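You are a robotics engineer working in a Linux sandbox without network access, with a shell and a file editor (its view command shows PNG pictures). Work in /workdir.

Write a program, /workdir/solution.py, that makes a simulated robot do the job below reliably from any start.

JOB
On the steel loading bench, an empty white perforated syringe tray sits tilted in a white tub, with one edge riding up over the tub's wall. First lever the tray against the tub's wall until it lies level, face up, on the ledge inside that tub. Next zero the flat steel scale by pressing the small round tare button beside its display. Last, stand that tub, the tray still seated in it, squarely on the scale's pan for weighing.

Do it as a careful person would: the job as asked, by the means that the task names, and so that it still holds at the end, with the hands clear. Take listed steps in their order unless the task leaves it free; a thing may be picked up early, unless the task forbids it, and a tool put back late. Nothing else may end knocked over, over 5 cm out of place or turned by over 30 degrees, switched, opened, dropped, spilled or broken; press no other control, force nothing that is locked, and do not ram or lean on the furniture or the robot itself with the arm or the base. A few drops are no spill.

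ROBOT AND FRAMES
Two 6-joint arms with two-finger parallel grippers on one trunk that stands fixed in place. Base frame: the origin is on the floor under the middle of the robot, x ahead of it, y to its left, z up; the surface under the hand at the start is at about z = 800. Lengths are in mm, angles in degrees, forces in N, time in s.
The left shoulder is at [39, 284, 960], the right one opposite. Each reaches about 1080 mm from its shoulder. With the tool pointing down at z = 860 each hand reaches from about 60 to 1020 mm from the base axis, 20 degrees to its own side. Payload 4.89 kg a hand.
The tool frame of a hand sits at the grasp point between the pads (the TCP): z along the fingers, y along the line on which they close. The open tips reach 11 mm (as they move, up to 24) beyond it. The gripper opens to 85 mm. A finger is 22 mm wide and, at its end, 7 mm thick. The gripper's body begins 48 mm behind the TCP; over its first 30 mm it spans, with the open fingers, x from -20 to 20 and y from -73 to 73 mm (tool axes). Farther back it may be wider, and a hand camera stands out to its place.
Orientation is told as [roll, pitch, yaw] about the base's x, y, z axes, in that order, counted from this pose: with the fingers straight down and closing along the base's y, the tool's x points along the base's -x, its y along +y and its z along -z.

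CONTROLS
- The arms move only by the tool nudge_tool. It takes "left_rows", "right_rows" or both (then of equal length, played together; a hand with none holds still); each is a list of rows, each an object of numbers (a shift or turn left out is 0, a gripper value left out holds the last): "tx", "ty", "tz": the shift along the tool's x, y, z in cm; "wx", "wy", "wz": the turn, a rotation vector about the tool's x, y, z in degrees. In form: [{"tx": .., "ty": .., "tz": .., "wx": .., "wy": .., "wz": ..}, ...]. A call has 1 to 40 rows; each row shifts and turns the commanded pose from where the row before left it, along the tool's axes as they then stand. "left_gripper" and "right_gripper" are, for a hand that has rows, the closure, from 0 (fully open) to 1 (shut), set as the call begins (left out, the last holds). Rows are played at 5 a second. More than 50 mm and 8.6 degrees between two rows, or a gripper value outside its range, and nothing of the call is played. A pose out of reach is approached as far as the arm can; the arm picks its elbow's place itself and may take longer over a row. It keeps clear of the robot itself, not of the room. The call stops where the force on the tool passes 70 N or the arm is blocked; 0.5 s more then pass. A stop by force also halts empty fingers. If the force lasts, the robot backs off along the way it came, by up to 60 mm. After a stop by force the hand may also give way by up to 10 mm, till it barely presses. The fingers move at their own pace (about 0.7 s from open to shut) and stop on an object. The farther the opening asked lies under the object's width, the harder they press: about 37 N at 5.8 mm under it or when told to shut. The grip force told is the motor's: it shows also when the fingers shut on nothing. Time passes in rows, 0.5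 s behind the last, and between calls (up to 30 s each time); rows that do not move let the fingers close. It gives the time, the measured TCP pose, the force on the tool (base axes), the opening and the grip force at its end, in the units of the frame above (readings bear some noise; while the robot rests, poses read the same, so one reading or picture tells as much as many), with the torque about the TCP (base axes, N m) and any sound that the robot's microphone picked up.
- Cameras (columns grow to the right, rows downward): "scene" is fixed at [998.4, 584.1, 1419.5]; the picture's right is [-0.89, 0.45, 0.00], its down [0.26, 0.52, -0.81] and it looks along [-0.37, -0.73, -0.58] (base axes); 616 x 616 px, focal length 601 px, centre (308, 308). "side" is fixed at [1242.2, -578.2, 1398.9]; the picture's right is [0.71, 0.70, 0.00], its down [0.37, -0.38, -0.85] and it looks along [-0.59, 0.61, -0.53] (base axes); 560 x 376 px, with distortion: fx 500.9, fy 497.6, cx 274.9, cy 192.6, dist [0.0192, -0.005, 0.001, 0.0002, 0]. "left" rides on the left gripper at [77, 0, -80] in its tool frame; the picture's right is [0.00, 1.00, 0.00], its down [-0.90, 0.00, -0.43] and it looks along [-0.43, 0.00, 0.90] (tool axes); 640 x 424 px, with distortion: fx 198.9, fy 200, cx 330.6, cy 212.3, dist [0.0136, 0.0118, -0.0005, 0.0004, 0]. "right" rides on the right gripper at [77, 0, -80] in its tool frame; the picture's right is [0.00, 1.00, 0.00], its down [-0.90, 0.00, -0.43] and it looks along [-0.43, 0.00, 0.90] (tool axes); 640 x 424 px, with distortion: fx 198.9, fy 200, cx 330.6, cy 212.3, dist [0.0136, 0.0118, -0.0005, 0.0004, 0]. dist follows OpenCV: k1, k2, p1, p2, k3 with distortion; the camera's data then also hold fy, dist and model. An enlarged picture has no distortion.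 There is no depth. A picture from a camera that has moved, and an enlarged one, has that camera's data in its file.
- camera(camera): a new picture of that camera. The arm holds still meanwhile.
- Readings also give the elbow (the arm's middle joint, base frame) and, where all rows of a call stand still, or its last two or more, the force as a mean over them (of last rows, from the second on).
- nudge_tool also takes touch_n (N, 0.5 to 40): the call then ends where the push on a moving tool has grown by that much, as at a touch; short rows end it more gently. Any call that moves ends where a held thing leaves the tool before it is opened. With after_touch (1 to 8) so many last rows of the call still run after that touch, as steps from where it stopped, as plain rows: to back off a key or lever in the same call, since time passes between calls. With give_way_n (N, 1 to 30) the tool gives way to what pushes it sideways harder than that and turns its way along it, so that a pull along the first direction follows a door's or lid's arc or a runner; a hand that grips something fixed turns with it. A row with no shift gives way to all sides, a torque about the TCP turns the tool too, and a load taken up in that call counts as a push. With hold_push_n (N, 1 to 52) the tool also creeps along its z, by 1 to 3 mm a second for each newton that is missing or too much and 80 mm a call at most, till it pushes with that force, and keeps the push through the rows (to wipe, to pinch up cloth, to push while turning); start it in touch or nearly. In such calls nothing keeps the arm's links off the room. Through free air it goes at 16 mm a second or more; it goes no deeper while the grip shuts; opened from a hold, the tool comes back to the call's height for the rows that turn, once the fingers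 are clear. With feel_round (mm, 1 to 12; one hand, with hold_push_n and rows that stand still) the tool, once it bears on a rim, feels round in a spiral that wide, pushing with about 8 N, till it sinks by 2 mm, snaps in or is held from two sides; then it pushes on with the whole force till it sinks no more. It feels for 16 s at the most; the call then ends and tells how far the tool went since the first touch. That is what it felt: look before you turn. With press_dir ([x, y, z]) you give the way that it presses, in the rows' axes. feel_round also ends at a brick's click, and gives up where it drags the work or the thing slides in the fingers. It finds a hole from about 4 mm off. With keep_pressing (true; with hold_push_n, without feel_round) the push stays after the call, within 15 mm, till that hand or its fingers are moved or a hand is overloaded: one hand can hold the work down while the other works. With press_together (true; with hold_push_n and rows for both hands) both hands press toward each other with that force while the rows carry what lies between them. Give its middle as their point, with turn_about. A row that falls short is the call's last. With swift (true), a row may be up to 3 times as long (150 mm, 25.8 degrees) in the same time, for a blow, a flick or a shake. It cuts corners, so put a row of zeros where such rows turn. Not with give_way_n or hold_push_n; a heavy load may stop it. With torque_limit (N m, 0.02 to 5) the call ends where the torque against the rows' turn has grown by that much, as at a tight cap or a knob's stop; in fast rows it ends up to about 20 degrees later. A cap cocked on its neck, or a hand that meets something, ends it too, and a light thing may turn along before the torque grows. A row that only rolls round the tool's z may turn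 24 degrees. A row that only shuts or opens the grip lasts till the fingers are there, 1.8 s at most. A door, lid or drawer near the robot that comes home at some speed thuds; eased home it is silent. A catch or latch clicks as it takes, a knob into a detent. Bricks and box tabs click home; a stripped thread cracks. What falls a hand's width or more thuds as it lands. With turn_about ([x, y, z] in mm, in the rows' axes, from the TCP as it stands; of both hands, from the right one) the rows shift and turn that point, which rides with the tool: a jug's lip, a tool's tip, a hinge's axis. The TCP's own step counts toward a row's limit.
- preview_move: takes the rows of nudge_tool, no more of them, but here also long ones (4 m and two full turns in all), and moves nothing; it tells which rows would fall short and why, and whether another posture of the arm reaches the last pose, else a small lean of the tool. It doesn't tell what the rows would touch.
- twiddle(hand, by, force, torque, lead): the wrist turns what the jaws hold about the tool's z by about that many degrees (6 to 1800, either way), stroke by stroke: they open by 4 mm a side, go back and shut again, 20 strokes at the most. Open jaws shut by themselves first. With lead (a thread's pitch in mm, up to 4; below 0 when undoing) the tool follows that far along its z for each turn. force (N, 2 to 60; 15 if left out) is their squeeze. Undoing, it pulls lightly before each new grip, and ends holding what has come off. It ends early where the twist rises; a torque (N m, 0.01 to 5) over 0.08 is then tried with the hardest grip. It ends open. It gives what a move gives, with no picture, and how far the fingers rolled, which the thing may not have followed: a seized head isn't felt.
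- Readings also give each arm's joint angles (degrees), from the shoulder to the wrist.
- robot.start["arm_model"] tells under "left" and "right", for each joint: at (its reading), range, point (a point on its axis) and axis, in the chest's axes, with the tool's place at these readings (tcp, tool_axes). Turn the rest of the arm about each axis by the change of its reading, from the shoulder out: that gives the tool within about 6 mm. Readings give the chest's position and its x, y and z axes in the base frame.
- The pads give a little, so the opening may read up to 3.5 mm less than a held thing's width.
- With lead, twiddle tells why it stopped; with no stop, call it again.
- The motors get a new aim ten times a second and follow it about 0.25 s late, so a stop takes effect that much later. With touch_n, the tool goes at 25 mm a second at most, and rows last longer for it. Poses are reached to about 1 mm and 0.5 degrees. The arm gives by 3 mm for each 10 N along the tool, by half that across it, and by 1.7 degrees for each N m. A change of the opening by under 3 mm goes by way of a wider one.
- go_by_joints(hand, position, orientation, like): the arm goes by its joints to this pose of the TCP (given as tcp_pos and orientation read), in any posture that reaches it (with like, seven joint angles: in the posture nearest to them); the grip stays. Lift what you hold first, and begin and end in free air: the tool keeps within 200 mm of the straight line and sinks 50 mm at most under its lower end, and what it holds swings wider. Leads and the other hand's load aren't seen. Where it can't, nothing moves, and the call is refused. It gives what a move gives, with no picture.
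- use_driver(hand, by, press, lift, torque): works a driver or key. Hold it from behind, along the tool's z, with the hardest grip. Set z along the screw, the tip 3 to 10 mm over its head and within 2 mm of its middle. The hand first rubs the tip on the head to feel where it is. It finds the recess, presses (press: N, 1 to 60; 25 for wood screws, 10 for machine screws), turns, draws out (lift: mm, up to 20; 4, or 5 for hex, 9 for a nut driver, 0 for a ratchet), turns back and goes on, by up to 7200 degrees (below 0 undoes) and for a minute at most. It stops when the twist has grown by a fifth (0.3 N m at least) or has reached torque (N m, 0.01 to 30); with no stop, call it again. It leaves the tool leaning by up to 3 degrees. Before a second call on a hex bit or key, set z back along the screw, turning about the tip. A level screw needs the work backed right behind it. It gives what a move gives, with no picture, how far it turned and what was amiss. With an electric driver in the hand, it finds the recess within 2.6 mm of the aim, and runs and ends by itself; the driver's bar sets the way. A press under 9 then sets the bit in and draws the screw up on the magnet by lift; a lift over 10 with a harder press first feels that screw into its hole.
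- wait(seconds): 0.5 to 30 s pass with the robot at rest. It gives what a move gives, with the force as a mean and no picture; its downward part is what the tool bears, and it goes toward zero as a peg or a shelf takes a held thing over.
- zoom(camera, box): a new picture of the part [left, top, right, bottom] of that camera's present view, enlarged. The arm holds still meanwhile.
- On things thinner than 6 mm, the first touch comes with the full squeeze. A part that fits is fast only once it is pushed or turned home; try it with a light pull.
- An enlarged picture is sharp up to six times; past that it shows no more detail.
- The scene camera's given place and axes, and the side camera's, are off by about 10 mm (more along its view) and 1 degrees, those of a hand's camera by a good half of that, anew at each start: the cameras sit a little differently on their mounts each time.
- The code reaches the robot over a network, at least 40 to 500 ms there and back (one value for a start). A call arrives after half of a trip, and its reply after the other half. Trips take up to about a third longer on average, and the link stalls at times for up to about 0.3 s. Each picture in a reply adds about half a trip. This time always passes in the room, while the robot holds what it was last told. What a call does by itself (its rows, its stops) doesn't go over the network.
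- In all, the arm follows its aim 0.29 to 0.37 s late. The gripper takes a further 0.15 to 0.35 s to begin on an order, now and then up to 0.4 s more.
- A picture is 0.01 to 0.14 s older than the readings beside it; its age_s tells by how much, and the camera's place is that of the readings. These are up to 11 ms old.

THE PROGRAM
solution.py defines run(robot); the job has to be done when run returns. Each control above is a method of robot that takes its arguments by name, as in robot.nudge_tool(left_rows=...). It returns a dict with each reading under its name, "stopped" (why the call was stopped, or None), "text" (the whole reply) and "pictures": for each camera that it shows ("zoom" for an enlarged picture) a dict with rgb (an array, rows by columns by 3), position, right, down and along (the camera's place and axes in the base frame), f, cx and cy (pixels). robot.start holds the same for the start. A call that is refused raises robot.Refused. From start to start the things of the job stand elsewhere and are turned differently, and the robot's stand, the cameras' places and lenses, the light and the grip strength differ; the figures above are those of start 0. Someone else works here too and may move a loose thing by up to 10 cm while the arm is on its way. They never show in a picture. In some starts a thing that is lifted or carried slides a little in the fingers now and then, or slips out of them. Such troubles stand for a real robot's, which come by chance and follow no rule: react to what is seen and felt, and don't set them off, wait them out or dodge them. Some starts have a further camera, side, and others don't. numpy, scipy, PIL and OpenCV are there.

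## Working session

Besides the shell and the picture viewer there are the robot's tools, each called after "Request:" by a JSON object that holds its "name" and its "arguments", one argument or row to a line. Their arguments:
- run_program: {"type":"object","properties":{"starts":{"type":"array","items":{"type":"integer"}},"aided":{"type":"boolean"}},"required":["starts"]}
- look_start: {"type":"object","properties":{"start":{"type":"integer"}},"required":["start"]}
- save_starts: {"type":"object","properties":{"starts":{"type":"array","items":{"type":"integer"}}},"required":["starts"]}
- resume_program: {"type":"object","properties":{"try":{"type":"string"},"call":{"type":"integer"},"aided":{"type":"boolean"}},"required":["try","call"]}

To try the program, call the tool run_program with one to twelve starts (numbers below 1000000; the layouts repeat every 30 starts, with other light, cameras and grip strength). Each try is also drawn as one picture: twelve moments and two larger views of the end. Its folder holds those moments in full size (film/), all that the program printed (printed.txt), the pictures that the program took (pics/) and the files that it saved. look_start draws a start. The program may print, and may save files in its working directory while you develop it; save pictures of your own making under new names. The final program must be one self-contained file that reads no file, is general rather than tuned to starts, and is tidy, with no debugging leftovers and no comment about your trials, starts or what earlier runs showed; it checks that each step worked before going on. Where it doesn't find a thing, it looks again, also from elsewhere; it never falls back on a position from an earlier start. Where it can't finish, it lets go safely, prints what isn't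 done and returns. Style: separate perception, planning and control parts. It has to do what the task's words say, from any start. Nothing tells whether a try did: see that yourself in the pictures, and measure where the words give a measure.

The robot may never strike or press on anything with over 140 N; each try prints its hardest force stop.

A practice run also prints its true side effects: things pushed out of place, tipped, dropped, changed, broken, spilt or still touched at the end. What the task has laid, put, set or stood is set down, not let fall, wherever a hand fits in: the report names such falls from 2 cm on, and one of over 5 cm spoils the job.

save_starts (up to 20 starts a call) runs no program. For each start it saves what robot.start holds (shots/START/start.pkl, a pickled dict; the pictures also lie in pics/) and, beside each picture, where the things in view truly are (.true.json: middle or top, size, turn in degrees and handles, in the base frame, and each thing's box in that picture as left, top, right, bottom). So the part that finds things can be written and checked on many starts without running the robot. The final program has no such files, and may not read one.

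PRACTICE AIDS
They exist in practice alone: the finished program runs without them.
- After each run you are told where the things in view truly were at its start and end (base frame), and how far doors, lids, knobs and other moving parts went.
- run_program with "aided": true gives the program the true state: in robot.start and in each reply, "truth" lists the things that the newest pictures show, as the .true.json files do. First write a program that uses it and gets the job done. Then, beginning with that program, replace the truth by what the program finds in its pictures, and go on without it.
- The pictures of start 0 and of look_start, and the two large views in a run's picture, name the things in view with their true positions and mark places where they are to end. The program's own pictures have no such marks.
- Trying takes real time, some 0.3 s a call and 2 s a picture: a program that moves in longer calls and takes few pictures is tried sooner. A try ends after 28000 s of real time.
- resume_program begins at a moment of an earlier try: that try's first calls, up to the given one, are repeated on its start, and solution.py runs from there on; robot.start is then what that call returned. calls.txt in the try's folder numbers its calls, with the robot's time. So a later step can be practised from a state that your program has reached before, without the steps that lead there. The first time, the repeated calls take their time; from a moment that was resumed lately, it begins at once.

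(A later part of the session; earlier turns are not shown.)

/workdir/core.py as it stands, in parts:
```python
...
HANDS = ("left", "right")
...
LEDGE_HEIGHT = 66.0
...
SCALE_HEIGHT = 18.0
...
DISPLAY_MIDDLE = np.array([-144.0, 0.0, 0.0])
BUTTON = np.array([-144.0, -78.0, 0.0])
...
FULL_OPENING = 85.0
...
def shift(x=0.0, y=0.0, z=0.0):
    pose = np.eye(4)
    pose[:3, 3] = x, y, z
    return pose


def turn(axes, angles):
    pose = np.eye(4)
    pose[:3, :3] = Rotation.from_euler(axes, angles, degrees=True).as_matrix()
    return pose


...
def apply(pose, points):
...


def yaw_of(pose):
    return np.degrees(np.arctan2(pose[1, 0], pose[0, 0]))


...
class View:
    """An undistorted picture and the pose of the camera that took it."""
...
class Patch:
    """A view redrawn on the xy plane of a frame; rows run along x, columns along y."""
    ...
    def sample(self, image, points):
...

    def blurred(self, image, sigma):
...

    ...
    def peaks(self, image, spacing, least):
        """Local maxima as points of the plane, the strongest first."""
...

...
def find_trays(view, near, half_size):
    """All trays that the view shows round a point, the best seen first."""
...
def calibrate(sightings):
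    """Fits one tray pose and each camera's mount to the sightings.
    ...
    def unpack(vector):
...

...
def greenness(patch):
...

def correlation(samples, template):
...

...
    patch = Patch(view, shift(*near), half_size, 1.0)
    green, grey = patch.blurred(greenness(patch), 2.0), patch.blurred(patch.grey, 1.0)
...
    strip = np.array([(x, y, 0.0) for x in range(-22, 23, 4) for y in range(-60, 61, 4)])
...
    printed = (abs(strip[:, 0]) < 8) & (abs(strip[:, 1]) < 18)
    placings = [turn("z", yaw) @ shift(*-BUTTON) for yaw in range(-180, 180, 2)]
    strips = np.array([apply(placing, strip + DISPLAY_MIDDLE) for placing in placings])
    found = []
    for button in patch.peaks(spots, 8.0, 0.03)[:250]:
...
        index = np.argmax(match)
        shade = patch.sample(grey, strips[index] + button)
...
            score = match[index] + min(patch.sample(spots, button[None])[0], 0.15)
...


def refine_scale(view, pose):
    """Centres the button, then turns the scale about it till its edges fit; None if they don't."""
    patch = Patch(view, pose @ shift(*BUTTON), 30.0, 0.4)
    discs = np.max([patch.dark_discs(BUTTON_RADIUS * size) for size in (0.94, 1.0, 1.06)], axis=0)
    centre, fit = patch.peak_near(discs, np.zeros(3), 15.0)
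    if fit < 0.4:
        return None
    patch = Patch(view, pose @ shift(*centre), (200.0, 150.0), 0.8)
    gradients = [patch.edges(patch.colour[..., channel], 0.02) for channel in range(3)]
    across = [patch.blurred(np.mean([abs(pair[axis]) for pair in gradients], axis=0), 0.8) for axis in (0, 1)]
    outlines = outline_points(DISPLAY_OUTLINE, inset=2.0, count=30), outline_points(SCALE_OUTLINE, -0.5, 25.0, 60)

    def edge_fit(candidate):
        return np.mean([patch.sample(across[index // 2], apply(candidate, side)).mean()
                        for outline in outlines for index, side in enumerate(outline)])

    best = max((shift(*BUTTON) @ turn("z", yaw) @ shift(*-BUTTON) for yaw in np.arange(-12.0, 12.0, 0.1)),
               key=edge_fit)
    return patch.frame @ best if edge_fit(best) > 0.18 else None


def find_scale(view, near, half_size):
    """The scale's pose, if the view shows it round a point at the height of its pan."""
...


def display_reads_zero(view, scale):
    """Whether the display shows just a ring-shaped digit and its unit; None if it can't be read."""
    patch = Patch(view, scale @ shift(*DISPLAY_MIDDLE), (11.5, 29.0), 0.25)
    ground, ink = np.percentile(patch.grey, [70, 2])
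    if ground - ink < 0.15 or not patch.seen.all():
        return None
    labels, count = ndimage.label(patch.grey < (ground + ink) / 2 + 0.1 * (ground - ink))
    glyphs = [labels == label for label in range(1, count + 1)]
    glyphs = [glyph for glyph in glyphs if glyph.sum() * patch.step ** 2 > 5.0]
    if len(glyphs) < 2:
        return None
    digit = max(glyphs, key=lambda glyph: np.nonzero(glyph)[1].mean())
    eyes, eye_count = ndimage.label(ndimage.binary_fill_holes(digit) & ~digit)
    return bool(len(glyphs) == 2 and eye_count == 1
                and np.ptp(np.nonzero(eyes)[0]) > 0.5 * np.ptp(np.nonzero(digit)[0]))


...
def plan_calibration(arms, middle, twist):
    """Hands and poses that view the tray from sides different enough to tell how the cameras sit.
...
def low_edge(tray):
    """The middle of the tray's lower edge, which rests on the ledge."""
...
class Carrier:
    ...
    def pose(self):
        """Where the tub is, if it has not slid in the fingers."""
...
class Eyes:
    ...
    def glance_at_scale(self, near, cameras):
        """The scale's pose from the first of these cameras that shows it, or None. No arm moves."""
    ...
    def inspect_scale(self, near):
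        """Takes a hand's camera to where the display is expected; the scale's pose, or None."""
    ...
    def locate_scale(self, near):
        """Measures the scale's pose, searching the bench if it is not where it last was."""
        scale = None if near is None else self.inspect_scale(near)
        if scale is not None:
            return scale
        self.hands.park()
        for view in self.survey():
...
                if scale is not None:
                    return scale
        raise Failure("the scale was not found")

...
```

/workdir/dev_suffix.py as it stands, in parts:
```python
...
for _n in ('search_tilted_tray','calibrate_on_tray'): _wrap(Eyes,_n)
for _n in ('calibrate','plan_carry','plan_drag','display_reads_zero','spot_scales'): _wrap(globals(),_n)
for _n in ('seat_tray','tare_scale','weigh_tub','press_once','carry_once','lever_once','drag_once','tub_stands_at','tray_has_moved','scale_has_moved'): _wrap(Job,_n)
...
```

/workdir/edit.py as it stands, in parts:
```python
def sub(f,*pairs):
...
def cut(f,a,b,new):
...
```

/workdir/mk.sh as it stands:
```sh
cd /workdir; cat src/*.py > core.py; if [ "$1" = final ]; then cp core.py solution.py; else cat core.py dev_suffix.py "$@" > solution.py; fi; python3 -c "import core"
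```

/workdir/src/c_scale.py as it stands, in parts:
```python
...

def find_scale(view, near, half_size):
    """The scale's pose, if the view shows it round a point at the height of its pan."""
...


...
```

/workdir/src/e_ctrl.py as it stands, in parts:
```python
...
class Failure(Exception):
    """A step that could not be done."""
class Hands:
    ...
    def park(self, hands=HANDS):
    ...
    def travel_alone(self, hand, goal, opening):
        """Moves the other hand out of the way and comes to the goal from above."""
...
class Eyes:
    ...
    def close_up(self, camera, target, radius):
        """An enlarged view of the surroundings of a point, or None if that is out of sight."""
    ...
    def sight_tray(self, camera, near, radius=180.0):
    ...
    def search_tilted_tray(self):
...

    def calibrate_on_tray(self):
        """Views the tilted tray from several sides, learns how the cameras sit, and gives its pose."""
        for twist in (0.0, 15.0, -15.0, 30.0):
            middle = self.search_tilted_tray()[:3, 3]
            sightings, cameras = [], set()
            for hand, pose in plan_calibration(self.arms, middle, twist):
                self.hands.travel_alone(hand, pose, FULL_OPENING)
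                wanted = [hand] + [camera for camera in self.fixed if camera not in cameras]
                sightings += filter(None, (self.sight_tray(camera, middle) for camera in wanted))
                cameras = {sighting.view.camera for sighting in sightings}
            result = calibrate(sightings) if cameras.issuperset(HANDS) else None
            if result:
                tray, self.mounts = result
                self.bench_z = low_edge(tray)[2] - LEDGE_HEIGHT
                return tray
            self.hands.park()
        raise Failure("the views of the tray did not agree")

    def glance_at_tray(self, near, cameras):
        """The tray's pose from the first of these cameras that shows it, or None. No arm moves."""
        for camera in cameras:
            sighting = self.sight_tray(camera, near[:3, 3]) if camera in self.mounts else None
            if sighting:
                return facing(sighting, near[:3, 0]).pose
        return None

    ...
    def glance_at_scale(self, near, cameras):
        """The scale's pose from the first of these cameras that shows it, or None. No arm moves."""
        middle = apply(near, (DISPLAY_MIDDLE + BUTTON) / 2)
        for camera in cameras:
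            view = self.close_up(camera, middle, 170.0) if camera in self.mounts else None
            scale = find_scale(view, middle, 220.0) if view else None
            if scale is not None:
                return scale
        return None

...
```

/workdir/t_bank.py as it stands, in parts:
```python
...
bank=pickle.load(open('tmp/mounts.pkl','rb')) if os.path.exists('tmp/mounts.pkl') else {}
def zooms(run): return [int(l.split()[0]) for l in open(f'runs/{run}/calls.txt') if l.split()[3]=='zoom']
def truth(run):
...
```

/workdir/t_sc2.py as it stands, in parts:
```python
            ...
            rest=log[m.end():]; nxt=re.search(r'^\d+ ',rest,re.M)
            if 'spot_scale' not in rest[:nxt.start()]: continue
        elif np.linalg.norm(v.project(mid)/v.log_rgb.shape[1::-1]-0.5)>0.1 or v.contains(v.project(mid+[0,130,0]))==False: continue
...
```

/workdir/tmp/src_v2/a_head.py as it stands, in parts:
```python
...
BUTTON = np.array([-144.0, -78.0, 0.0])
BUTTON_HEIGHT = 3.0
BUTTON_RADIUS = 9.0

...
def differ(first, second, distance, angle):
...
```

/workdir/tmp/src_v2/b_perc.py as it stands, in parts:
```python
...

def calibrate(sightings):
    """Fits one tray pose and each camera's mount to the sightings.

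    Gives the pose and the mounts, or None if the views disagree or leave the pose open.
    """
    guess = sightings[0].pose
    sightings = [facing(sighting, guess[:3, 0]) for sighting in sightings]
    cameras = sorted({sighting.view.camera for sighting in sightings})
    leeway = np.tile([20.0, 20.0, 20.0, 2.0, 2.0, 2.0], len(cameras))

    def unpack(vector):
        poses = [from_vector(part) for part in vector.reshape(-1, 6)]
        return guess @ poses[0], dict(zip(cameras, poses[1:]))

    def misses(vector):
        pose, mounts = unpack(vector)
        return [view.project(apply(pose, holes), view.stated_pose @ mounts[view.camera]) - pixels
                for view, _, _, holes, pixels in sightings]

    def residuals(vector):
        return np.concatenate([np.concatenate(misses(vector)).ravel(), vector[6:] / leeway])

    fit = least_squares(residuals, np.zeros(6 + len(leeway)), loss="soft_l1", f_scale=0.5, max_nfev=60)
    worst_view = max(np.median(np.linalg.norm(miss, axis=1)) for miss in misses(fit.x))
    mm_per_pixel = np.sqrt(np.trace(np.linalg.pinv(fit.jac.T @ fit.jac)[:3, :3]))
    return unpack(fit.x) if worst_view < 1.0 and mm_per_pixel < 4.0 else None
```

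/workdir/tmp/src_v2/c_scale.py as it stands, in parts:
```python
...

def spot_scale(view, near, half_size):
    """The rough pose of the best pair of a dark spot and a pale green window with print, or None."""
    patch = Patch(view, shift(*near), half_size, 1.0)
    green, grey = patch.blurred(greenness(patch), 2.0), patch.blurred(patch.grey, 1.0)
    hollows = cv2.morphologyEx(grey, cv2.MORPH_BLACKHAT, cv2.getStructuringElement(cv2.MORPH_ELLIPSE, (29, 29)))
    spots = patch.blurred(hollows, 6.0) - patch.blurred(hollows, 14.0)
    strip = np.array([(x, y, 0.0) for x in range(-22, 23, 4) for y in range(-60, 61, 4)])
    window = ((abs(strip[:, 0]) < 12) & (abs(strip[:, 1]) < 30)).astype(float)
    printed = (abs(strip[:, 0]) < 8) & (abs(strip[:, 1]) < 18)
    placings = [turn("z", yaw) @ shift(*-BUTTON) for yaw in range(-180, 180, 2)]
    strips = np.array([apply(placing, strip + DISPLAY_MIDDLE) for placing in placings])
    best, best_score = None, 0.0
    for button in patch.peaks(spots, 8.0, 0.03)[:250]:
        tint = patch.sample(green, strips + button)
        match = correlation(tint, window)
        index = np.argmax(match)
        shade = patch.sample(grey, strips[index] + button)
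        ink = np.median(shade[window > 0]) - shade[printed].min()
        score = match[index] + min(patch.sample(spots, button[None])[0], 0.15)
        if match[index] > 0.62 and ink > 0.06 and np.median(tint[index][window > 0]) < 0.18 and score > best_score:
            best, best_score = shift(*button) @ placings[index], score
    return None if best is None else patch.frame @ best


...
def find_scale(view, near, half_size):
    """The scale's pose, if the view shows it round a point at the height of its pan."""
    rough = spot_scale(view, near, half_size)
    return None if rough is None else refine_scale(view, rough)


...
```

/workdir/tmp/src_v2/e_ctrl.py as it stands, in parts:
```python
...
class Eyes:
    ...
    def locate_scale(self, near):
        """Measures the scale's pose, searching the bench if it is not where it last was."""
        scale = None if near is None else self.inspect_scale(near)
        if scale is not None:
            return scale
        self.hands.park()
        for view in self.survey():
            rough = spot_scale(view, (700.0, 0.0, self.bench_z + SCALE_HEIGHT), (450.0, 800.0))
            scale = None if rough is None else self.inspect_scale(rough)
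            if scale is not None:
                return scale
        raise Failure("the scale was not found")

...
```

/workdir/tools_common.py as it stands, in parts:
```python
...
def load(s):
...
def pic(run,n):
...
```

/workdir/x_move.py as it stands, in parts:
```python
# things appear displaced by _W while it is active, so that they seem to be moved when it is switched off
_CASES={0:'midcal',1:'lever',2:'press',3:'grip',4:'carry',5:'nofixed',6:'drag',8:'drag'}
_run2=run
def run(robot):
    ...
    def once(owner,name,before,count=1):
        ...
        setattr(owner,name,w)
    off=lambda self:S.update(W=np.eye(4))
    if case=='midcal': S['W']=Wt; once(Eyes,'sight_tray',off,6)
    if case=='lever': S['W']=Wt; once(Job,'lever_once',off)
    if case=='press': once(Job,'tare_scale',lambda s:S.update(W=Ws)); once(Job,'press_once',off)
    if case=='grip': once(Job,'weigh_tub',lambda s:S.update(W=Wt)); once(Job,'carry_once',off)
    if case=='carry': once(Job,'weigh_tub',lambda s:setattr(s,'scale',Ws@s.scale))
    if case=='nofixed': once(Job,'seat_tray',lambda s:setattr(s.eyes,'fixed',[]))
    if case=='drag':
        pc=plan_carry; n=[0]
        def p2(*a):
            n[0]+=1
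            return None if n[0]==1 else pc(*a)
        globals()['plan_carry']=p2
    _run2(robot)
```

View /workdir/tmp/m1012.png

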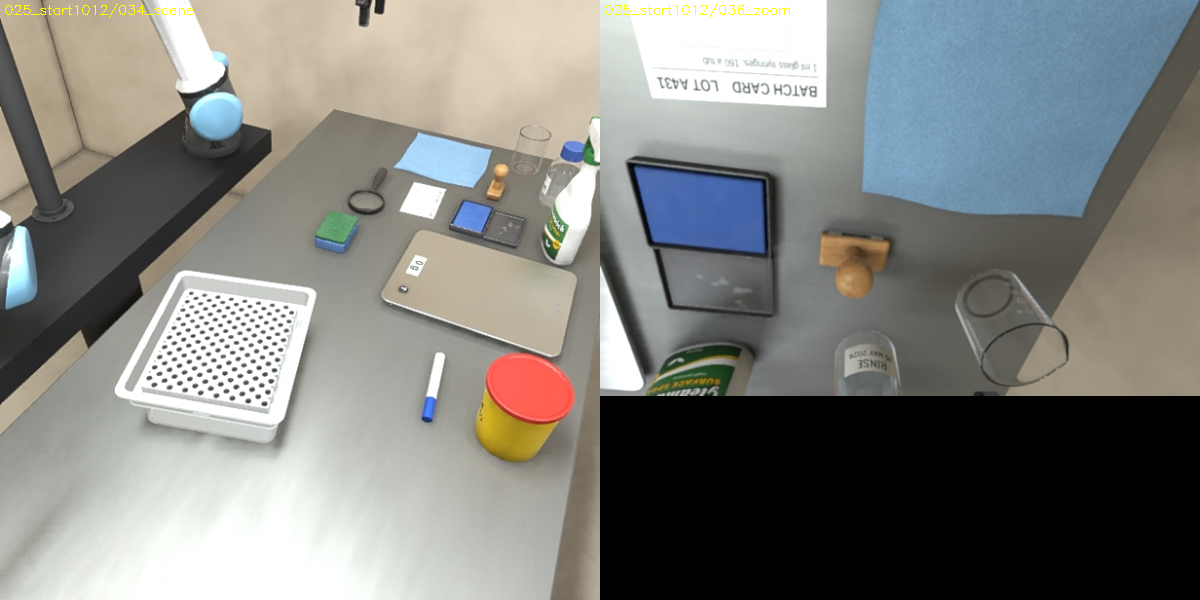

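```bash
cd /workdir && rm -rf tmp/src_v2 && cp -r src tmp/src_v2 && python3 - <<'EOF'
from edit import *
cut('src/c_scale.py','def spot_scale(','def refine_scale(','''def spot_scales(view, near, half_size):
    """Rough poses for the likeliest pairs of a dark spot and a printed window, green or just pale."""
    patch = Patch(view, shift(*near), half_size, 1.0)
    green, grey = patch.blurred(greenness(patch), 2.0), patch.blurred(patch.grey, 1.0)
    pale = cv2.morphologyEx(grey, cv2.MORPH_CLOSE, cv2.getStructuringElement(cv2.MORPH_ELLIPSE, (29, 29)))
    spots = patch.blurred(pale - grey, 6.0) - patch.blurred(pale - grey, 14.0)
    strip = np.array([(x, y, 0.0) for x in range(-22, 23, 4) for y in range(-60, 61, 4)])
    window = (abs(strip[:, 0]) < 12) & (abs(strip[:, 1]) < 30)
    printed = (abs(strip[:, 0]) < 8) & (abs(strip[:, 1]) < 18)
    placings = [turn("z", yaw) @ shift(*-BUTTON) for yaw in range(-180, 180, 2)]
    strips = np.array([apply(placing, strip + DISPLAY_MIDDLE) for placing in placings])
    found = []
    for button in patch.peaks(spots, 8.0, 0.03)[:250]:
        tint, light = (patch.sample(image, strips + button) for image in (green, pale))
        match = np.maximum(correlation(tint, window * 1.0), 0.9 * correlation(light, window * 1.0))
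        index = np.argmax(match)
        shade = patch.sample(grey, strips[index] + button)
        ink = np.median(shade[window]) - shade[printed].min()
        if match[index] > 0.55 and ink > 0.06 and np.median(tint[index][window]) < 0.18:
            score = match[index] + min(patch.sample(spots, button[None])[0], 0.15)
            found.append((score, patch.frame @ shift(*button) @ placings[index]))
    return [pose for _, pose in sorted(found, key=lambda entry: -entry[0])[:4]]


''')
cut('src/c_scale.py','    rough = spot_scale(view, near, half_size)','\n\ndef display_reads_zero','''    refined = (refine_scale(view, rough) for rough in spot_scales(view, near, half_size))
    return next((scale for scale in refined if scale is not None), None)
''')
sub('src/e_ctrl.py','''            rough = spot_scale(view, (700.0, 0.0, self.bench_z + SCALE_HEIGHT), (450.0, 800.0))
            scale = None if rough is None else self.inspect_scale(rough)
            if scale is not None:
                return scale
''','''            for rough in spot_scales(view, (700.0, 0.0, self.bench_z + SCALE_HEIGHT), (450.0, 800.0)):
                confirmed = self.glance_at_scale(rough, [view.camera])
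                scale = None if confirmed is None else self.inspect_scale(confirmed)
                if scale is not None:
                    return scale
''')
sub('dev_suffix.py',"'spot_scale'","'spot_scales'")
EOF
sh mk.sh
cat > t_first2.py <<'EOF'
from tools_common import *
from core import *
from multiprocessing import Pool
import collections
cv2.setNumThreads(1)
def one(a):
    s,c=a; d,T=load(s); b=np.array(T['tare button']['centre'])
    R=spot_scales(View(c,d['pictures'][c],np.eye(4)),(700.,0.,818.),(450.,800.))
    return s,c,next((i for i,r in enumerate(R) if np.linalg.norm(apply(r,BUTTON)-b)<60 and abs(yaw_of(r))<12),-1),len(R)
R=Pool(2).map(one,[(int(s),c) for s in os.listdir('shots') for c in('scene','side')])
print(collections.Counter((r[1],r[2]) for r in R)); print([r for r in R if r[2]])
EOF
time python3 t_first2.py
python3 t_bank.py | cut -c1-120; python3 t_sc2.py
cat > t_sc5.py <<'EOF'
from t_bank import *
from multiprocessing import Pool
cv2.setNumThreads(1)
views=pickle.load(open('tmp/scviews.pkl','rb'))
def one(a):
    (run,n,cam,mount,sc),g=a
    p=pic(run,n); p['rgb']=np.clip(p['rgb']*np.array(g),0,255).astype(np.uint8)
    f=find_scale(View(cam,p,mount),apply(sc,(DISPLAY_MIDDLE+BUTTON)/2),220.)
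    return None if f is None else (np.linalg.norm((apply(f,BUTTON)-apply(sc,BUTTON))[:2]),abs(yaw_of(f)))
P=Pool(2)
for g in (1.0,0.55,1.35,1.7,(1.5,1.3,1.1)):
    R=P.map(one,[(v,g) for v in views]); out=[]
    for kind in (HANDS,('scene','side')):
        F=np.array([r for r,v in zip(R,views) if r and v[2] in kind]); out.append('%s %d/%d max %s'%(kind[0],len(F),sum(v[2] in kind for v in views),F.max(axis=0).round(1)))
    print(g,*out,[(v[:3],np.round(r,1).tolist()) for r,v in zip(R,views) if r and (r[0]>5 or r[1]>2)],flush=True)
EOF
time python3 t_sc5.py
```

```text
Counter({('scene', 0): 70, ('side', 0): 67, ('side', -1): 2, ('side', 1): 1})
[(3, 'side', -1, 4), (1024, 'side', -1, 1), (700016, 'side', 1, 4)]
017_start6 [] None
022_start0 ['r160', 's160', 's160', 'l160', 'l160', 'r96', 'r126', 'r107'] [-0.1 -1.5 -1. ]
022_start1 ['r150', 's157', 's160', 'l160', 'l160', 'r104', 'r102', 'r134'] [ 2.4 -0.2 -1.8]
022_start2 ['r160', 's160', 's160', 'l160', 'l160', 'r156', 'r160', 'r156'] [ 0.6 -0.6 -1.2]
022_start3 ['r159', 's160', 's160', 'l153', 'l155', 'r145', 'r153', 'r156'] [-2.3 -1.5 -0.6]
022_start4 ['r160', 's160', 's160', 'l160', 'l160', 'r155', 'r159', 'r157'] [ 1.8 -1.  -0.9]
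022_start5 ['r160', 'l153', 'l154', 'r160', 'r158', 'r160', 'r0', 'r160'] None
022_start6 ['r160', 's160', 's160', 'l160', 'l160', 'r160', 'r160', 'r160'] [ 2.3 -1.3 -1.1]
022_start8 ['r156', 's160', 's160', 'l141', 'l160', 'r155', 'r158', 'r160'] [-0.4  1.5 -1.6]
025_start1000 ['r160', 's160', 's160', 'l160', 'l160', 'r160', 'r160', 'r160'] [ 1.7 -0.  -0.5]
025_start1012 ['r144', 's160', 's160', 'l140', 'l155', 'r157', 'r159', 'r160'] [-1.2  2.4 -0.1]
025_start1016 ['r160', 's160', 's160', 'l160', 'l160', 'r158', 'r160', 'r160'] [ 1.4 -0.6 -1.2]
025_start1019 ['r159', 's160', 's160', 'l150', 'l142', 'r160', 'r159', 'r160'] [ 0.7  2.3 -0.8]
025_start1022 ['r160', 's160', 's160', 'l160', 'l160', 'r154', 'r160', 'r155'] [ 1.6 -1.4 -1.3]
025_start1023 ['r154', 's160', 's160', 'l155', 'l157', 'r145', 'r152', 'r155'] [-1.4 -0.5 -1. ]
025_start1024 ['r160', 's160', 's160', 'l160', 'l160', 'r160', 'r160', 'r158'] [ 0.9 -1.5 -1.1]
025_start1025 ['r160', 's160', 's160', 'l160', 'l160', 'r160', 'r159', 'r160'] [ 1.6  2.1 -1. ]
025_start1027 ['r160', 's160', 's160', 'l160', 'l160', 'r151', 'r157', 'r156'] [ 0.3 -2.2 -0.7]
025_start1028 ['r152', 's160', 's160', 'l136', 'l158', 'r151', 'r139', 'r160'] [ 0.1  1.3 -0.5]
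025_start700015 ['r151', 's160', 's160', 'l150', 'l159', 'r157', 'r149', 'r160'] [ 0.3  2.6 -0.7]
025_start700016 ['r160', 's160', 's160', 'l160', 'l160', 'r160', 'r160', 'r160'] [ 1.8 -1.  -0.7]
351
1.0 left 234/272 max [72.5 37.5] scene 73/79 max [3.4 4.2] [(('013_start0', 54, 'right'), [72.5, 37.5]), (('013_start3', 56, 'side'), [1.3, 4.2])]
0.55 left 233/272 max [1.8 0.5] scene 73/79 max [3.4 4.2] [(('013_start3', 56, 'side'), [1.3, 4.2])]
1.35 left 232/272 max [1.8 0.5] scene 73/79 max [3.4 4.1] [(('013_start3', 56, 'side'), [1.3, 4.1])]
1.7 left 193/272 max [1.8 0.5] scene 71/79 max [3.4 1. ] []
(1.5, 1.3, 1.1) left 231/272 max [72.5 37.5] scene 74/79 max [129.   91.1] [(('013_start0', 54, 'right'), [72.5, 37.5]), (('013_start3', 56, 'side'), [1.3, 4.1]), (('021_start15', 108, 'side'), [129.0, 91.1])]
real	2m2.392s
user	3m51.666s
sys	0m5.425s

real	6m16.570s
user	11m37.922s
sys	0m12.885s
```

```bash
cd /workdir && python3 - <<'EOF'
from edit import *
cut('src/c_scale.py','def find_scale(','\n\ndef display_reads_zero','''def find_scale(view, near):
    """The scale's pose, if the view shows it not far from this one."""
    for rough in spot_scales(view, apply(near, PANEL_MIDDLE), 220.0):
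        scale = refine_scale(view, rough)
        if scale is not None and not differ(near, scale, 160.0, 30.0):
            return scale
    return None
''')
sub('src/a_head.py','BUTTON_HEIGHT = 3.0\n','PANEL_MIDDLE = (DISPLAY_MIDDLE + BUTTON) / 2\nBUTTON_HEIGHT = 3.0\n')
sub('src/e_ctrl.py','''        middle = apply(near, (DISPLAY_MIDDLE + BUTTON) / 2)
        for camera in cameras:
            view = self.close_up(camera, middle, 170.0) if camera in self.mounts else None
            scale = find_scale(view, middle, 220.0) if view else None
''','''        for camera in cameras:
            view = self.close_up(camera, apply(near, PANEL_MIDDLE), 170.0) if camera in self.mounts else None
            scale = find_scale(view, near) if view else None
''')
sub('t_sc5.py','apply(sc,(DISPLAY_MIDDLE+BUTTON)/2),220.)','sc)','(1.0,0.55,1.35,1.7,(1.5,1.3,1.1))','(1.0,)')
EOF
sh mk.sh; python3 t_sc5.py
cat > t_gain.py <<'EOF'
from t_bank import *
from multiprocessing import Pool
cv2.setNumThreads(1)
def one(a):
    run,g,blur,noise=a; T=truth(run); near=np.array(T['empty syringe tray']['centre'])+[0,0,9]; log=open(f'runs/{run}/log.txt').read(); S=[];c=[]
    rng=np.random.default_rng(0)
    for n in zooms(run)[:8]:
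        p=pic(run,n); im=p['rgb']*np.array(g,float)
        if blur: im=cv2.GaussianBlur(im,(0,0),blur)
        p['rgb']=np.clip(im+rng.normal(0,noise,im.shape),0,255).astype(np.uint8)
        s=[x for x in find_trays(View(re.search(r'^%d zoom (\w+)'%n,log,re.M).group(1),p,np.eye(4)),near,280.) if x.count>=45]
        S+=s[:1]; c.append(s[0].count if s else 0)
    r=calibrate(S) if S else None
    return min(c),None if r is None else r[0][:3,3]-near
runs=[d[5:] for d in sorted(glob.glob('runs/025_*'))]
P=Pool(2); base=P.map(one,[(r,1.,0,0) for r in runs])
for g in ((0.5,0,3),(1.4,0,0),(1.8,0,0),(1.,1.5,6)):
    R=P.map(one,[(r,*g) for r in runs])
    print(g,[(a[0],None if a[1] is None else round(float(np.linalg.norm(a[1]-b[1])),1)) for a,b in zip(R,base)],flush=True)
EOF
time python3 t_gain.py
```

```text
1.0 left 233/272 max [1.8 0.5] scene 73/79 max [3.4 4.2] [(('013_start3', 56, 'side'), [1.3, 4.2])]
(0.5, 0, 3) [(159, 0.0), (141, 0.1), (158, 0.0), (155, 0.1), (154, 0.0), (146, 0.1), (159, 0.0), (159, 0.0), (151, 0.0), (130, 0.0), (146, 0.0), (160, 0.0)]
(1.4, 0, 0) [(130, 0.0), (93, None), (155, 0.0), (122, 0.1), (148, 0.0), (102, 0.6), (99, 0.2), (160, 0.1), (112, 0.3), (141, 0.0), (148, 0.0), (104, 0.1)]
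(1.8, 0, 0) [(101, 0.2), (67, None), (116, 0.0), (75, 0.6), (88, 0.2), (0, 1.6), (75, 0.6), (94, 0.2), (99, 0.4), (125, 0.1), (122, 0.0), (77, 0.4)]
(1.0, 1.5, 6) [(160, 0.0), (0, 0.1), (158, 0.0), (134, 0.1), (152, 0.1), (145, 0.1), (158, 0.1), (158, 0.1), (150, 0.1), (136, 0.0), (147, 0.0), (157, 0.1)]
real	2m8.098s
user	4m5.231s
sys	0m7.713s
```

```bash
cd /workdir && cat > t_gain2.py <<'EOF'
from t_bank import *
run='025_start1012'; T=truth(run); near=np.array(T['empty syringe tray']['centre'])+[0,0,9]; log=open(f'runs/{run}/log.txt').read()
for g in (1.0,1.15,1.4):
    out=[]
    for n in zooms(run)[:8]:
        p=pic(run,n); p['rgb']=np.clip(p['rgb']*g,0,255).astype(np.uint8); cam=re.search(r'^%d zoom (\w+)'%n,log,re.M).group(1)
        s=find_trays(View(cam,p,bank[run][cam]),near,280.)
        out.append('%s sat%.2f %s'%(cam,(p['rgb'].min(axis=2)>250).mean(),(s[0].count,round(float(np.linalg.norm(s[0].pose[:3,3]-near)),1)) if s else None))
    print(g,out)
sat=[]
for r in bank:
    if bank[r] is None: continue
    sat+=[(float((pic(r,n)['rgb'].min(axis=2)>245).mean().round(2)),r,n) for n in zooms(r)[:8]]
print(sorted(sat)[-6:])
EOF
python3 t_gain2.py
```

```text
1.0 ['right sat0.00 (144, 2.7)', 'scene sat0.07 (160, 2.7)', 'side sat0.02 (160, 2.7)', 'left sat0.13 (140, 2.8)', 'left sat0.19 (154, 3.1)', 'right sat0.00 (157, 2.7)', 'right sat0.00 (159, 2.5)', 'right sat0.00 (160, 2.8)']
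1.15 ['right sat0.01 (145, 2.8)', 'scene sat0.22 (160, 2.7)', 'side sat0.15 (160, 2.7)', 'left sat0.26 (106, 2.8)', 'left sat0.29 (136, 3.5)', 'right sat0.00 (157, 2.7)', 'right sat0.04 (159, 2.5)', 'right sat0.00 (160, 2.8)']
1.4 ['right sat0.21 (143, 2.8)', 'scene sat0.36 (160, 2.7)', 'side sat0.26 (160, 2.7)', 'left sat0.54 None', 'left sat0.44 (135, 4.4)', 'right sat0.15 (159, 2.7)', 'right sat0.30 (160, 2.5)', 'right sat0.13 (160, 2.8)']
[(0.2, '014_start8', 11), (0.2, '025_start1023', 16), (0.2, '025_start1023', 18), (0.21, '022_start8', 16), (0.21, '025_start1012', 11), (0.22, '025_start1023', 11)]
```

```bash
cd /workdir && cat > t_cond.py <<'EOF'
from t_bank import *
import inspect,core
from multiprocessing import Pool
cv2.setNumThreads(1)
exec(re.sub(r'return unpack\(fit.x\) if.*','return unpack(fit.x)[0],worst_view,mm_per_pixel',inspect.getsource(core.calibrate)))
def one(a):
    run,g=a; T=truth(run); near=np.array(T['empty syringe tray']['centre'])+[0,0,9]; log=open(f'runs/{run}/log.txt').read(); S=[]
    for n in zooms(run)[:8]:
        p=pic(run,n); p['rgb']=np.clip(p['rgb']*g,0,255).astype(np.uint8)
        S+=find_trays(View(re.search(r'^%d zoom (\w+)'%n,log,re.M).group(1),p,np.eye(4)),near,280.)[:1]
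    full=calibrate(S); out=['%s g%.1f all w%.2f c%.1f'%(run[4:],g,*full[1:])]
    for i,s in enumerate(S):
        if s.view.camera in HANDS:
            r=calibrate(S[:i]+S[i+1:]); out.append('-%s c%.1f d%.1f'%(s.view.camera[0],r[2],np.linalg.norm((r[0]-full[0])[:3,3])))
    return ' | '.join(out)
print('\n'.join(Pool(2).map(one,[('025_start1012',1.4),('025_start1012',1.15)]+[(d[5:],1.) for d in sorted(glob.glob('runs/025_*'))])))
EOF
python3 t_cond.py
```

```text
start1012 g1.4 all w1.24 c0.3 | -r c0.9 d4.3 | -l c0.3 d1.0 | -l c0.3 d1.0 | -r c0.6 d3.2 | -r c0.5 d2.6 | -r c0.5 d3.4
start1012 g1.1 all w0.69 c0.3 | -r c0.7 d2.9 | -l c0.3 d0.9 | -l c0.3 d0.9 | -r c0.5 d2.1 | -r c0.5 d1.8 | -r c0.5 d2.3
start1000 g1.0 all w0.22 c0.2 | -r c17.5 d36.6 | -l c0.3 d0.0 | -l c0.3 d0.0 | -r c0.3 d0.1 | -r c0.3 d0.1 | -r c0.3 d0.1
start1012 g1.0 all w0.49 c0.3 | -r c0.7 d2.2 | -l c0.3 d0.8 | -l c0.3 d0.8 | -r c0.4 d1.5 | -r c0.4 d1.2 | -r c0.4 d1.5
start1016 g1.0 all w0.19 c0.2 | -r c0.4 d0.4 | -l c0.3 d0.4 | -l c0.3 d0.4 | -r c0.3 d0.3 | -r c0.3 d0.4 | -r c0.3 d0.4
start1019 g1.0 all w0.20 c0.2 | -r c0.8 d1.5 | -l c0.3 d0.1 | -l c0.3 d0.1 | -r c0.5 d0.5 | -r c0.5 d0.4 | -r c0.5 d0.6
start1022 g1.0 all w0.31 c0.2 | -r c0.5 d0.4 | -l c0.3 d0.0 | -l c0.3 d0.0 | -r c0.3 d0.2 | -r c0.3 d0.1 | -r c0.3 d0.1
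start1023 g1.0 all w0.51 c0.3 | -r c0.6 d0.9 | -l c0.3 d0.2 | -l c0.3 d0.2 | -r c0.4 d0.3 | -r c0.4 d0.2 | -r c0.4 d0.6
start1024 g1.0 all w0.24 c0.2 | -r c0.5 d0.3 | -l c0.3 d0.2 | -l c0.3 d0.2 | -r c0.3 d0.1 | -r c0.3 d0.3 | -r c0.3 d0.3
start1025 g1.0 all w0.36 c0.2 | -r c0.7 d3.1 | -l c0.3 d0.5 | -l c0.3 d0.5 | -r c0.4 d1.4 | -r c0.4 d1.7 | -r c0.4 d1.5
start1027 g1.0 all w0.25 c0.3 | -r c0.5 d0.1 | -l c0.3 d0.2 | -l c0.3 d0.2 | -r c0.3 d0.1 | -r c0.3 d0.1 | -r c0.3 d0.1
start1028 g1.0 all w0.28 c0.3 | -r c0.8 d1.4 | -l c0.3 d0.2 | -l c0.3 d0.2 | -r c0.4 d0.5 | -r c0.5 d0.7 | -r c0.5 d0.6
start700015 g1.0 all w0.25 c0.3 | -r c0.8 d1.0 | -l c0.3 d0.2 | -l c0.3 d0.2 | -r c0.4 d0.7 | -r c0.5 d0.6 | -r c0.5 d0.7
start700016 g1.0 all w0.20 c0.2 | -r c0.5 d1.0 | -l c0.3 d0.5 | -l c0.3 d0.5 | -r c0.3 d0.5 | -r c0.3 d0.6 | -r c0.3 d0.5
```

```bash
cd /workdir && python3 - <<'EOF'
from edit import *
sub('src/b_perc.py','worst_view < 1.0','worst_view < 2.5')
cut('src/e_ctrl.py','    def calibrate_on_tray(self):','    def glance_at_tray(','''    def sight_tray_all_round(self, middle, twist):
        """Sightings from the hands, between two from each fixed camera that tell if the tray stayed put."""
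        sightings = []
        for hand, pose in plan_calibration(self.arms, middle, twist):
            self.hands.travel_alone(hand, pose, FULL_OPENING)
            wanted = [hand] + [camera for camera in self.fixed if camera not in cameras_of(sightings)]
            sightings += filter(None, [self.sight_tray(camera, middle) for camera in wanted])
        sightings += filter(None, [self.sight_tray(camera, middle) for camera in self.fixed])
        return sightings

    def calibrate_on_tray(self):
        """Views the tilted tray from several sides, learns how the cameras sit, and gives its pose."""
        for twist in (0.0, 15.0, -15.0, 30.0):
            sightings = self.sight_tray_all_round(self.search_tilted_tray()[:3, 3], twist)
            result = calibrate(sightings) if cameras_of(sightings).issuperset(HANDS) else None
            if result:
                tray, self.mounts = result
                self.bench_z = low_edge(tray)[2] - LEDGE_HEIGHT
                return tray
            self.hands.park()
        raise Failure("the views of the tray did not agree")

''')
sub('src/b_perc.py','def calibrate(sightings):','''def cameras_of(sightings):
    return {sighting.view.camera for sighting in sightings}


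def calibrate(sightings):''','sorted({sighting.view.camera for sighting in sightings})','sorted(cameras_of(sightings))')
sub('x_move.py',"{0:'midcal',1:'lever',2:'press',3:'grip',4:'carry',5:'nofixed',6:'drag',8:'drag'}","{10:'midcal',2:'press',5:'nofixed',22:'noside'}",
"    if case=='drag':","    if case=='noside': once(Job,'seat_tray',lambda s:setattr(s.eyes,'fixed',['scene']))\n    if case=='drag':")
EOF
sh mk.sh x_ids.py x_move.py
```

```text
(no output)
```

Request:
{"name": "run_program", "arguments": {
  "starts": [1000,1012,1022,1025],
  "aided": true
}}

```text
start 1000: the program ran to its end; ended at 205 s after 103 calls; force stops 0; side effects: none; picture: runs/026_start1000/film.png
truly, at the start (base frame, mm): empty syringe tray middle [368.0, -134.0, 900.0], turned 1.0 degrees; seat of tub A438 top [457.0, -132.0, 866.0], turned 1.0 degrees; tare button middle [693.0, 142.0, 819.0], slid to -0.0 (shut 0.0, open 2.0); empty syringe tub middle [457.0, -132.0, 848.0], turned 1.0 degrees; kitchen scale pan top [837.0, 220.0, 818.0], turned -90.0 degrees; sponge middle [509.0, 250.0, 816.0]; magnifying glass middle [514.0, 445.0, 809.0], turned -85.0 degrees; spray bottle trigger middle [917.0, 455.0, 1025.0], turned to -0.0 degrees (shut 0.0, open 20.0); batch card middle [629.0, 470.0, 800.0], turned -86.0 degrees; bench scale middle [819.0, 220.0, 809.0], turned -90.0 degrees; ink pad middle [784.0, 440.0, 808.0], turned -90.0 degrees
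truly, at the end (base frame, mm): empty syringe tray middle [836.0, 221.0, 893.0], turned 0.0 degrees; seat of tub A438 top [838.0, 222.0, 884.0], turned 0.0 degrees; tare button middle [693.0, 142.0, 819.0], slid to -0.0 (shut 0.0, open 2.0); empty syringe tub middle [838.0, 222.0, 866.0], turned 0.0 degrees; kitchen scale pan top [837.0, 220.0, 818.0], turned -90.0 degrees; tip cap middle [577.0, -584.0, 808.0], turned -87.0 degrees; tip cap middle [577.0, -611.0, 808.0], turned -92.0 degrees; magnifying glass middle [514.0, 445.0, 809.0], turned -85.0 degrees; tip cap middle [577.0, -648.0, 808.0], turned -88.0 degrees; tip cap middle [577.0, -675.0, 808.0], turned -94.0 degrees; sound sample syringe middle [611.0, -582.0, 809.0], turned -87.0 degrees; sound sample syringe middle [611.0, -612.0, 809.0], turned -92.0 degrees; steel sample dish middle [610.0, -630.0, 811.0], turned -90.0 degrees; cracked sample syringe middle [611.0, -677.0, 809.0], turned -94.0 degrees; batch card middle [629.0, 470.0, 800.0], turned -86.0 degrees; wiping cloth middle [628.0, 668.0, 801.0], its own corners [[525.0, 768.0, 803.0], [526.0, 571.0, 801.0], [724.0, 571.0, 801.0], [723.0, 768.0, 802.0]], 100% lying open
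truly, parts that move: tare button slides from 0 (shut) to 2 (open) mm: -0 at the start, -0 to 1.6 on the way, -0 at the end; spray bottle trigger turns from 0 (shut) to 20 (open) degrees: -0 at the start, -0 to -0 on the way, -0 at the end
The tray is seated, the scale is zeroed and the tub stands on its pan.

start 1012: the program ran to its end; ended at 161 s after 81 calls; force stops 0; side effects: none; picture: runs/026_start1012/film.png
truly, at the start (base frame, mm): empty syringe tray middle [534.0, -306.0, 900.0], turned 105.0 degrees; seat of tub A438 top [510.0, -220.0, 866.0], turned 105.0 degrees; tare button middle [699.0, 92.0, 819.0], slid to -0.0 (shut 0.0, open 2.0); empty syringe tub middle [510.0, -220.0, 848.0], turned 105.0 degrees; kitchen scale pan top [843.0, 170.0, 818.0], turned -90.0 degrees; sponge middle [515.0, 200.0, 816.0]; magnifying glass middle [520.0, 395.0, 809.0], turned -85.0 degrees; bench scale middle [825.0, 170.0, 809.0], turned -90.0 degrees; felt marker middle [815.0, -84.0, 808.0], turned 8.0 degrees; batch card middle [635.0, 420.0, 800.0], turned -86.0 degrees
truly, at the end (base frame, mm): empty syringe tray middle [844.0, 170.0, 893.0], turned 179.0 degrees; seat of tub A438 top [845.0, 169.0, 884.0], turned 180.0 degrees; tare button middle [699.0, 92.0, 819.0], slid to -0.0 (shut 0.0, open 2.0); empty syringe tub middle [845.0, 169.0, 866.0], turned 180.0 degrees; kitchen scale pan top [843.0, 170.0, 818.0], turned -90.0 degrees; tip cap middle [577.0, -633.0, 808.0], turned -87.0 degrees; tip cap middle [577.0, -661.0, 808.0], turned -92.0 degrees; tip cap middle [577.0, -698.0, 808.0], turned -88.0 degrees; sound sample syringe middle [611.0, -662.0, 809.0], turned -92.0 degrees; magnifying glass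 middle [520.0, 395.0, 809.0], turned -85.0 degrees; tip cap middle [578.0, -724.0, 808.0], turned -94.0 degrees; steel sample dish middle [610.0, -680.0, 811.0], turned -90.0 degrees; wiping cloth middle [628.0, 618.0, 801.0], its own corners [[525.0, 718.0, 803.0], [526.0, 521.0, 801.0], [724.0, 521.0, 801.0], [723.0, 719.0, 802.0]], 100% lying open; sound sample syringe middle [611.0, -697.0, 809.0], turned -88.0 degrees; cracked sample syringe middle [611.0, -727.0, 809.0], turned -94.0 degrees; batch card middle [635.0, 420.0, 800.0], turned -86.0 degrees
truly, parts that move: tare button slides from 0 (shut) to 2 (open) mm: -0 at the start, -0 to 1.6 on the way, -0 at the end; spray bottle trigger turns from 0 (shut) to 20 (open) degrees: -0 at the start, -0 to -0 on the way, -0 at the end
The tray is seated, the scale is zeroed and the tub stands on its pan.

start 1022: the program ran to its end; ended at 197 s after 94 calls; force stops 0; side effects: none; picture: runs/026_start1022/film.png
truly, at the start (base frame, mm): empty syringe tray middle [462.0, -168.0, 900.0], turned -32.0 degrees; seat of tub A438 top [537.0, -215.0, 866.0], turned -32.0 degrees; tare button middle [718.0, 92.0, 819.0], slid to -0.0 (shut 0.0, open 2.0); empty syringe tub middle [537.0, -215.0, 848.0], turned -32.0 degrees; kitchen scale pan top [862.0, 170.0, 818.0], turned -90.0 degrees; sponge middle [534.0, 200.0, 816.0]; marker cap middle [822.0, -137.0, 808.0], turned 8.0 degrees; reject pot lid middle [940.0, -120.0, 916.0], turned -90.0 degrees; felt marker middle [815.0, -84.0, 808.0], turned 8.0 degrees; magnifying glass middle [539.0, 395.0, 809.0], turned -85.0 degrees; reject pot middle [940.0, -120.0, 859.0], turned -90.0 degrees; sound sample syringe middle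 [611.0, -632.0, 809.0], turned -87.0 degrees; bench scale middle [844.0, 170.0, 809.0], turned -90.0 degrees; tip cap middle [577.0, -634.0, 808.0], turned -87.0 degrees
truly, at the end (base frame, mm): empty syringe tray middle [863.0, 170.0, 893.0], turned 0.0 degrees; seat of tub A438 top [865.0, 170.0, 884.0], turned 0.0 degrees; tare button middle [718.0, 92.0, 819.0], slid to -0.0 (shut 0.0, open 2.0); empty syringe tub middle [865.0, 170.0, 866.0], turned 0.0 degrees; kitchen scale pan top [862.0, 170.0, 818.0], turned -90.0 degrees; tip cap middle [577.0, -634.0, 808.0], turned -87.0 degrees; tip cap middle [577.0, -661.0, 808.0], turned -92.0 degrees; sound sample syringe middle [611.0, -632.0, 809.0], turned -87.0 degrees; tip cap middle [577.0, -698.0, 808.0], turned -88.0 degrees; sound sample syringe middle [611.0, -662.0, 809.0], turned -92.0 degrees; tip cap middle [577.0, -725.0, 808.0], turned -94.0 degrees; steel sample dish middle [610.0, -680.0, 811.0], turned -90.0 degrees; magnifying glass middle [539.0, 395.0, 809.0], turned -85.0 degrees; wiping cloth middle [628.0, 618.0, 801.0], its own corners [[525.0, 718.0, 803.0], [526.0, 521.0, 801.0], [724.0, 521.0, 801.0], [723.0, 718.0, 802.0]], 100% lying open; sound sample syringe middle [611.0, -697.0, 809.0], turned -88.0 degrees; cracked sample syringe middle [611.0, -727.0, 809.0], turned -94.0 degrees
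truly, parts that move: tare button slides from 0 (shut) to 2 (open) mm: -0 at the start, -0 to 1.5 on the way, -0 at the end; spray bottle trigger turns from 0 (shut) to 20 (open) degrees: -0 at the start, -0 to -0 on the way, -0 at the end
The tray is seated, the scale is zeroed and the tub stands on its pan.

start 1025: the program ran to its end; ended at 155 s after 85 calls; force stops 0; side effects: none; picture: runs/026_start1025/film.png
truly, at the start (base frame, mm): empty syringe tray middle [491.0, -235.0, 900.0], turned 54.0 degrees; seat of tub A438 top [544.0, -163.0, 866.0], turned 54.0 degrees; tare button middle [794.0, -8.0, 819.0], slid to -0.0 (shut 0.0, open 2.0); empty syringe tub middle [544.0, -163.0, 848.0], turned 54.0 degrees; kitchen scale pan top [938.0, 70.0, 818.0], turned -90.0 degrees; sponge middle [610.0, 100.0, 816.0]; magnifying glass middle [615.0, 295.0, 809.0], turned -85.0 degrees; batch card middle [730.0, 320.0, 800.0], turned -86.0 degrees
truly, at the end (base frame, mm): empty syringe tray middle [938.0, 71.0, 893.0], turned 0.0 degrees; seat of tub A438 top [940.0, 70.0, 884.0], turned 0.0 degrees; tare button middle [794.0, -8.0, 819.0], slid to -0.0 (shut 0.0, open 2.0); empty syringe tub middle [940.0, 70.0, 866.0], turned 0.0 degrees; kitchen scale pan top [938.0, 70.0, 818.0], turned -90.0 degrees; tip cap middle [627.0, -684.0, 808.0], turned -87.0 degrees; tip cap middle [627.0, -711.0, 808.0], turned -92.0 degrees; wiping cloth middle [678.0, 568.0, 801.0], its own corners [[575.0, 668.0, 803.0], [576.0, 471.0, 801.0], [774.0, 471.0, 801.0], [773.0, 668.0, 802.0]], 100% lying open; sound sample syringe middle [661.0, -682.0, 809.0], turned -87.0 degrees; tip cap middle [627.0, -748.0, 808.0], turned -88.0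 degrees; sound sample syringe middle [661.0, -712.0, 809.0], turned -92.0 degrees; steel sample dish middle [660.0, -730.0, 811.0], turned -90.0 degrees; tip cap middle [627.0, -775.0, 808.0], turned -94.0 degrees; sound sample syringe middle [661.0, -747.0, 809.0], turned -88.0 degrees
truly, parts that move: tare button slides from 0 (shut) to 2 (open) mm: -0 at the start, -0 to 1.6 on the way, -0 at the end; spray bottle trigger turns from 0 (shut) to 20 (open) degrees: -0 at the start, -0 to -0 on the way, -0 at the end
The tray is seated, the scale is zeroed and the tub stands on its pan.
```

```bash
cd /workdir && python3 summ2.py $(ls runs | tail -1 | cut -c1-3)
```

```text
1000 CALFAIL lever click press carry | tilt 1 least holes [0, 101, 103] OK
1012 lever click press carry | tilt 0 least holes [82, 97, 106] OK
1022 lever 34:SCALE_HAS_MOVED press click press slid slid carry | tilt 1 least holes [105, 105, 106] OK
1025 lever click press slid 65:NOSCALE carry | tilt 2 least holes [0, 105, 106] OK
```

```bash
cd /workdir && sh mk.sh final && python3 - <<'EOF'
import ast,re,collections
s=open('solution.py').read(); t=ast.parse(s)
loads=collections.Counter([n.id for n in ast.walk(t) if isinstance(n,ast.Name) and isinstance(n.ctx,ast.Load)]+[n.attr for n in ast.walk(t) if isinstance(n,ast.Attribute) and isinstance(n.ctx,ast.Load)])
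defs={n.name for n in ast.walk(t) if isinstance(n,(ast.FunctionDef,ast.ClassDef))}|{n.id for n in ast.walk(t) if isinstance(n,ast.Name) and isinstance(n.ctx,ast.Store)}|{n.attr for n in ast.walk(t) if isinstance(n,ast.Attribute) and isinstance(n.ctx,ast.Store)}|{(a.asname or a.name) for n in ast.walk(t) if isinstance(n,(ast.Import,ast.ImportFrom)) for a in n.names}
print('unused',[d for d in defs if not loads[d]])
for f in ast.walk(t):
    if isinstance(f,ast.FunctionDef):
        used={n.id for n in ast.walk(f) if isinstance(n,ast.Name) and isinstance(n.ctx,ast.Load)}
        u=[a.arg for a in f.args.args if a.arg not in used]+[n.id for n in ast.walk(f) if isinstance(n,ast.Name) and isinstance(n.ctx,ast.Store) and n.id not in used and n.id!='_']
        if u: print(f.name,u)
print('lines',s.count('\n'),'longest',max(map(len,s.split('\n'))))
print([l.strip() for l in s.split('\n') if re.search(r'truth|open\(|pickle|debug|TODO|trial|print\(',l)])
EOF
md5sum solution.py
```

```text
unused ['run', 'TUB_INNER_HALF_LENGTH', '_', '__init__']
lines 1257 longest 119
['print(f"Not done: {\', \'.join(list(steps)[index:])} ({trouble}).")', 'print("The tray is seated, the scale is zeroed and the tub stands on its pan.")', 'print(f"Not done: drawing the hands back ({trouble}).")']
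574a44a00f6880a6cc183e225619beae  solution.py
```

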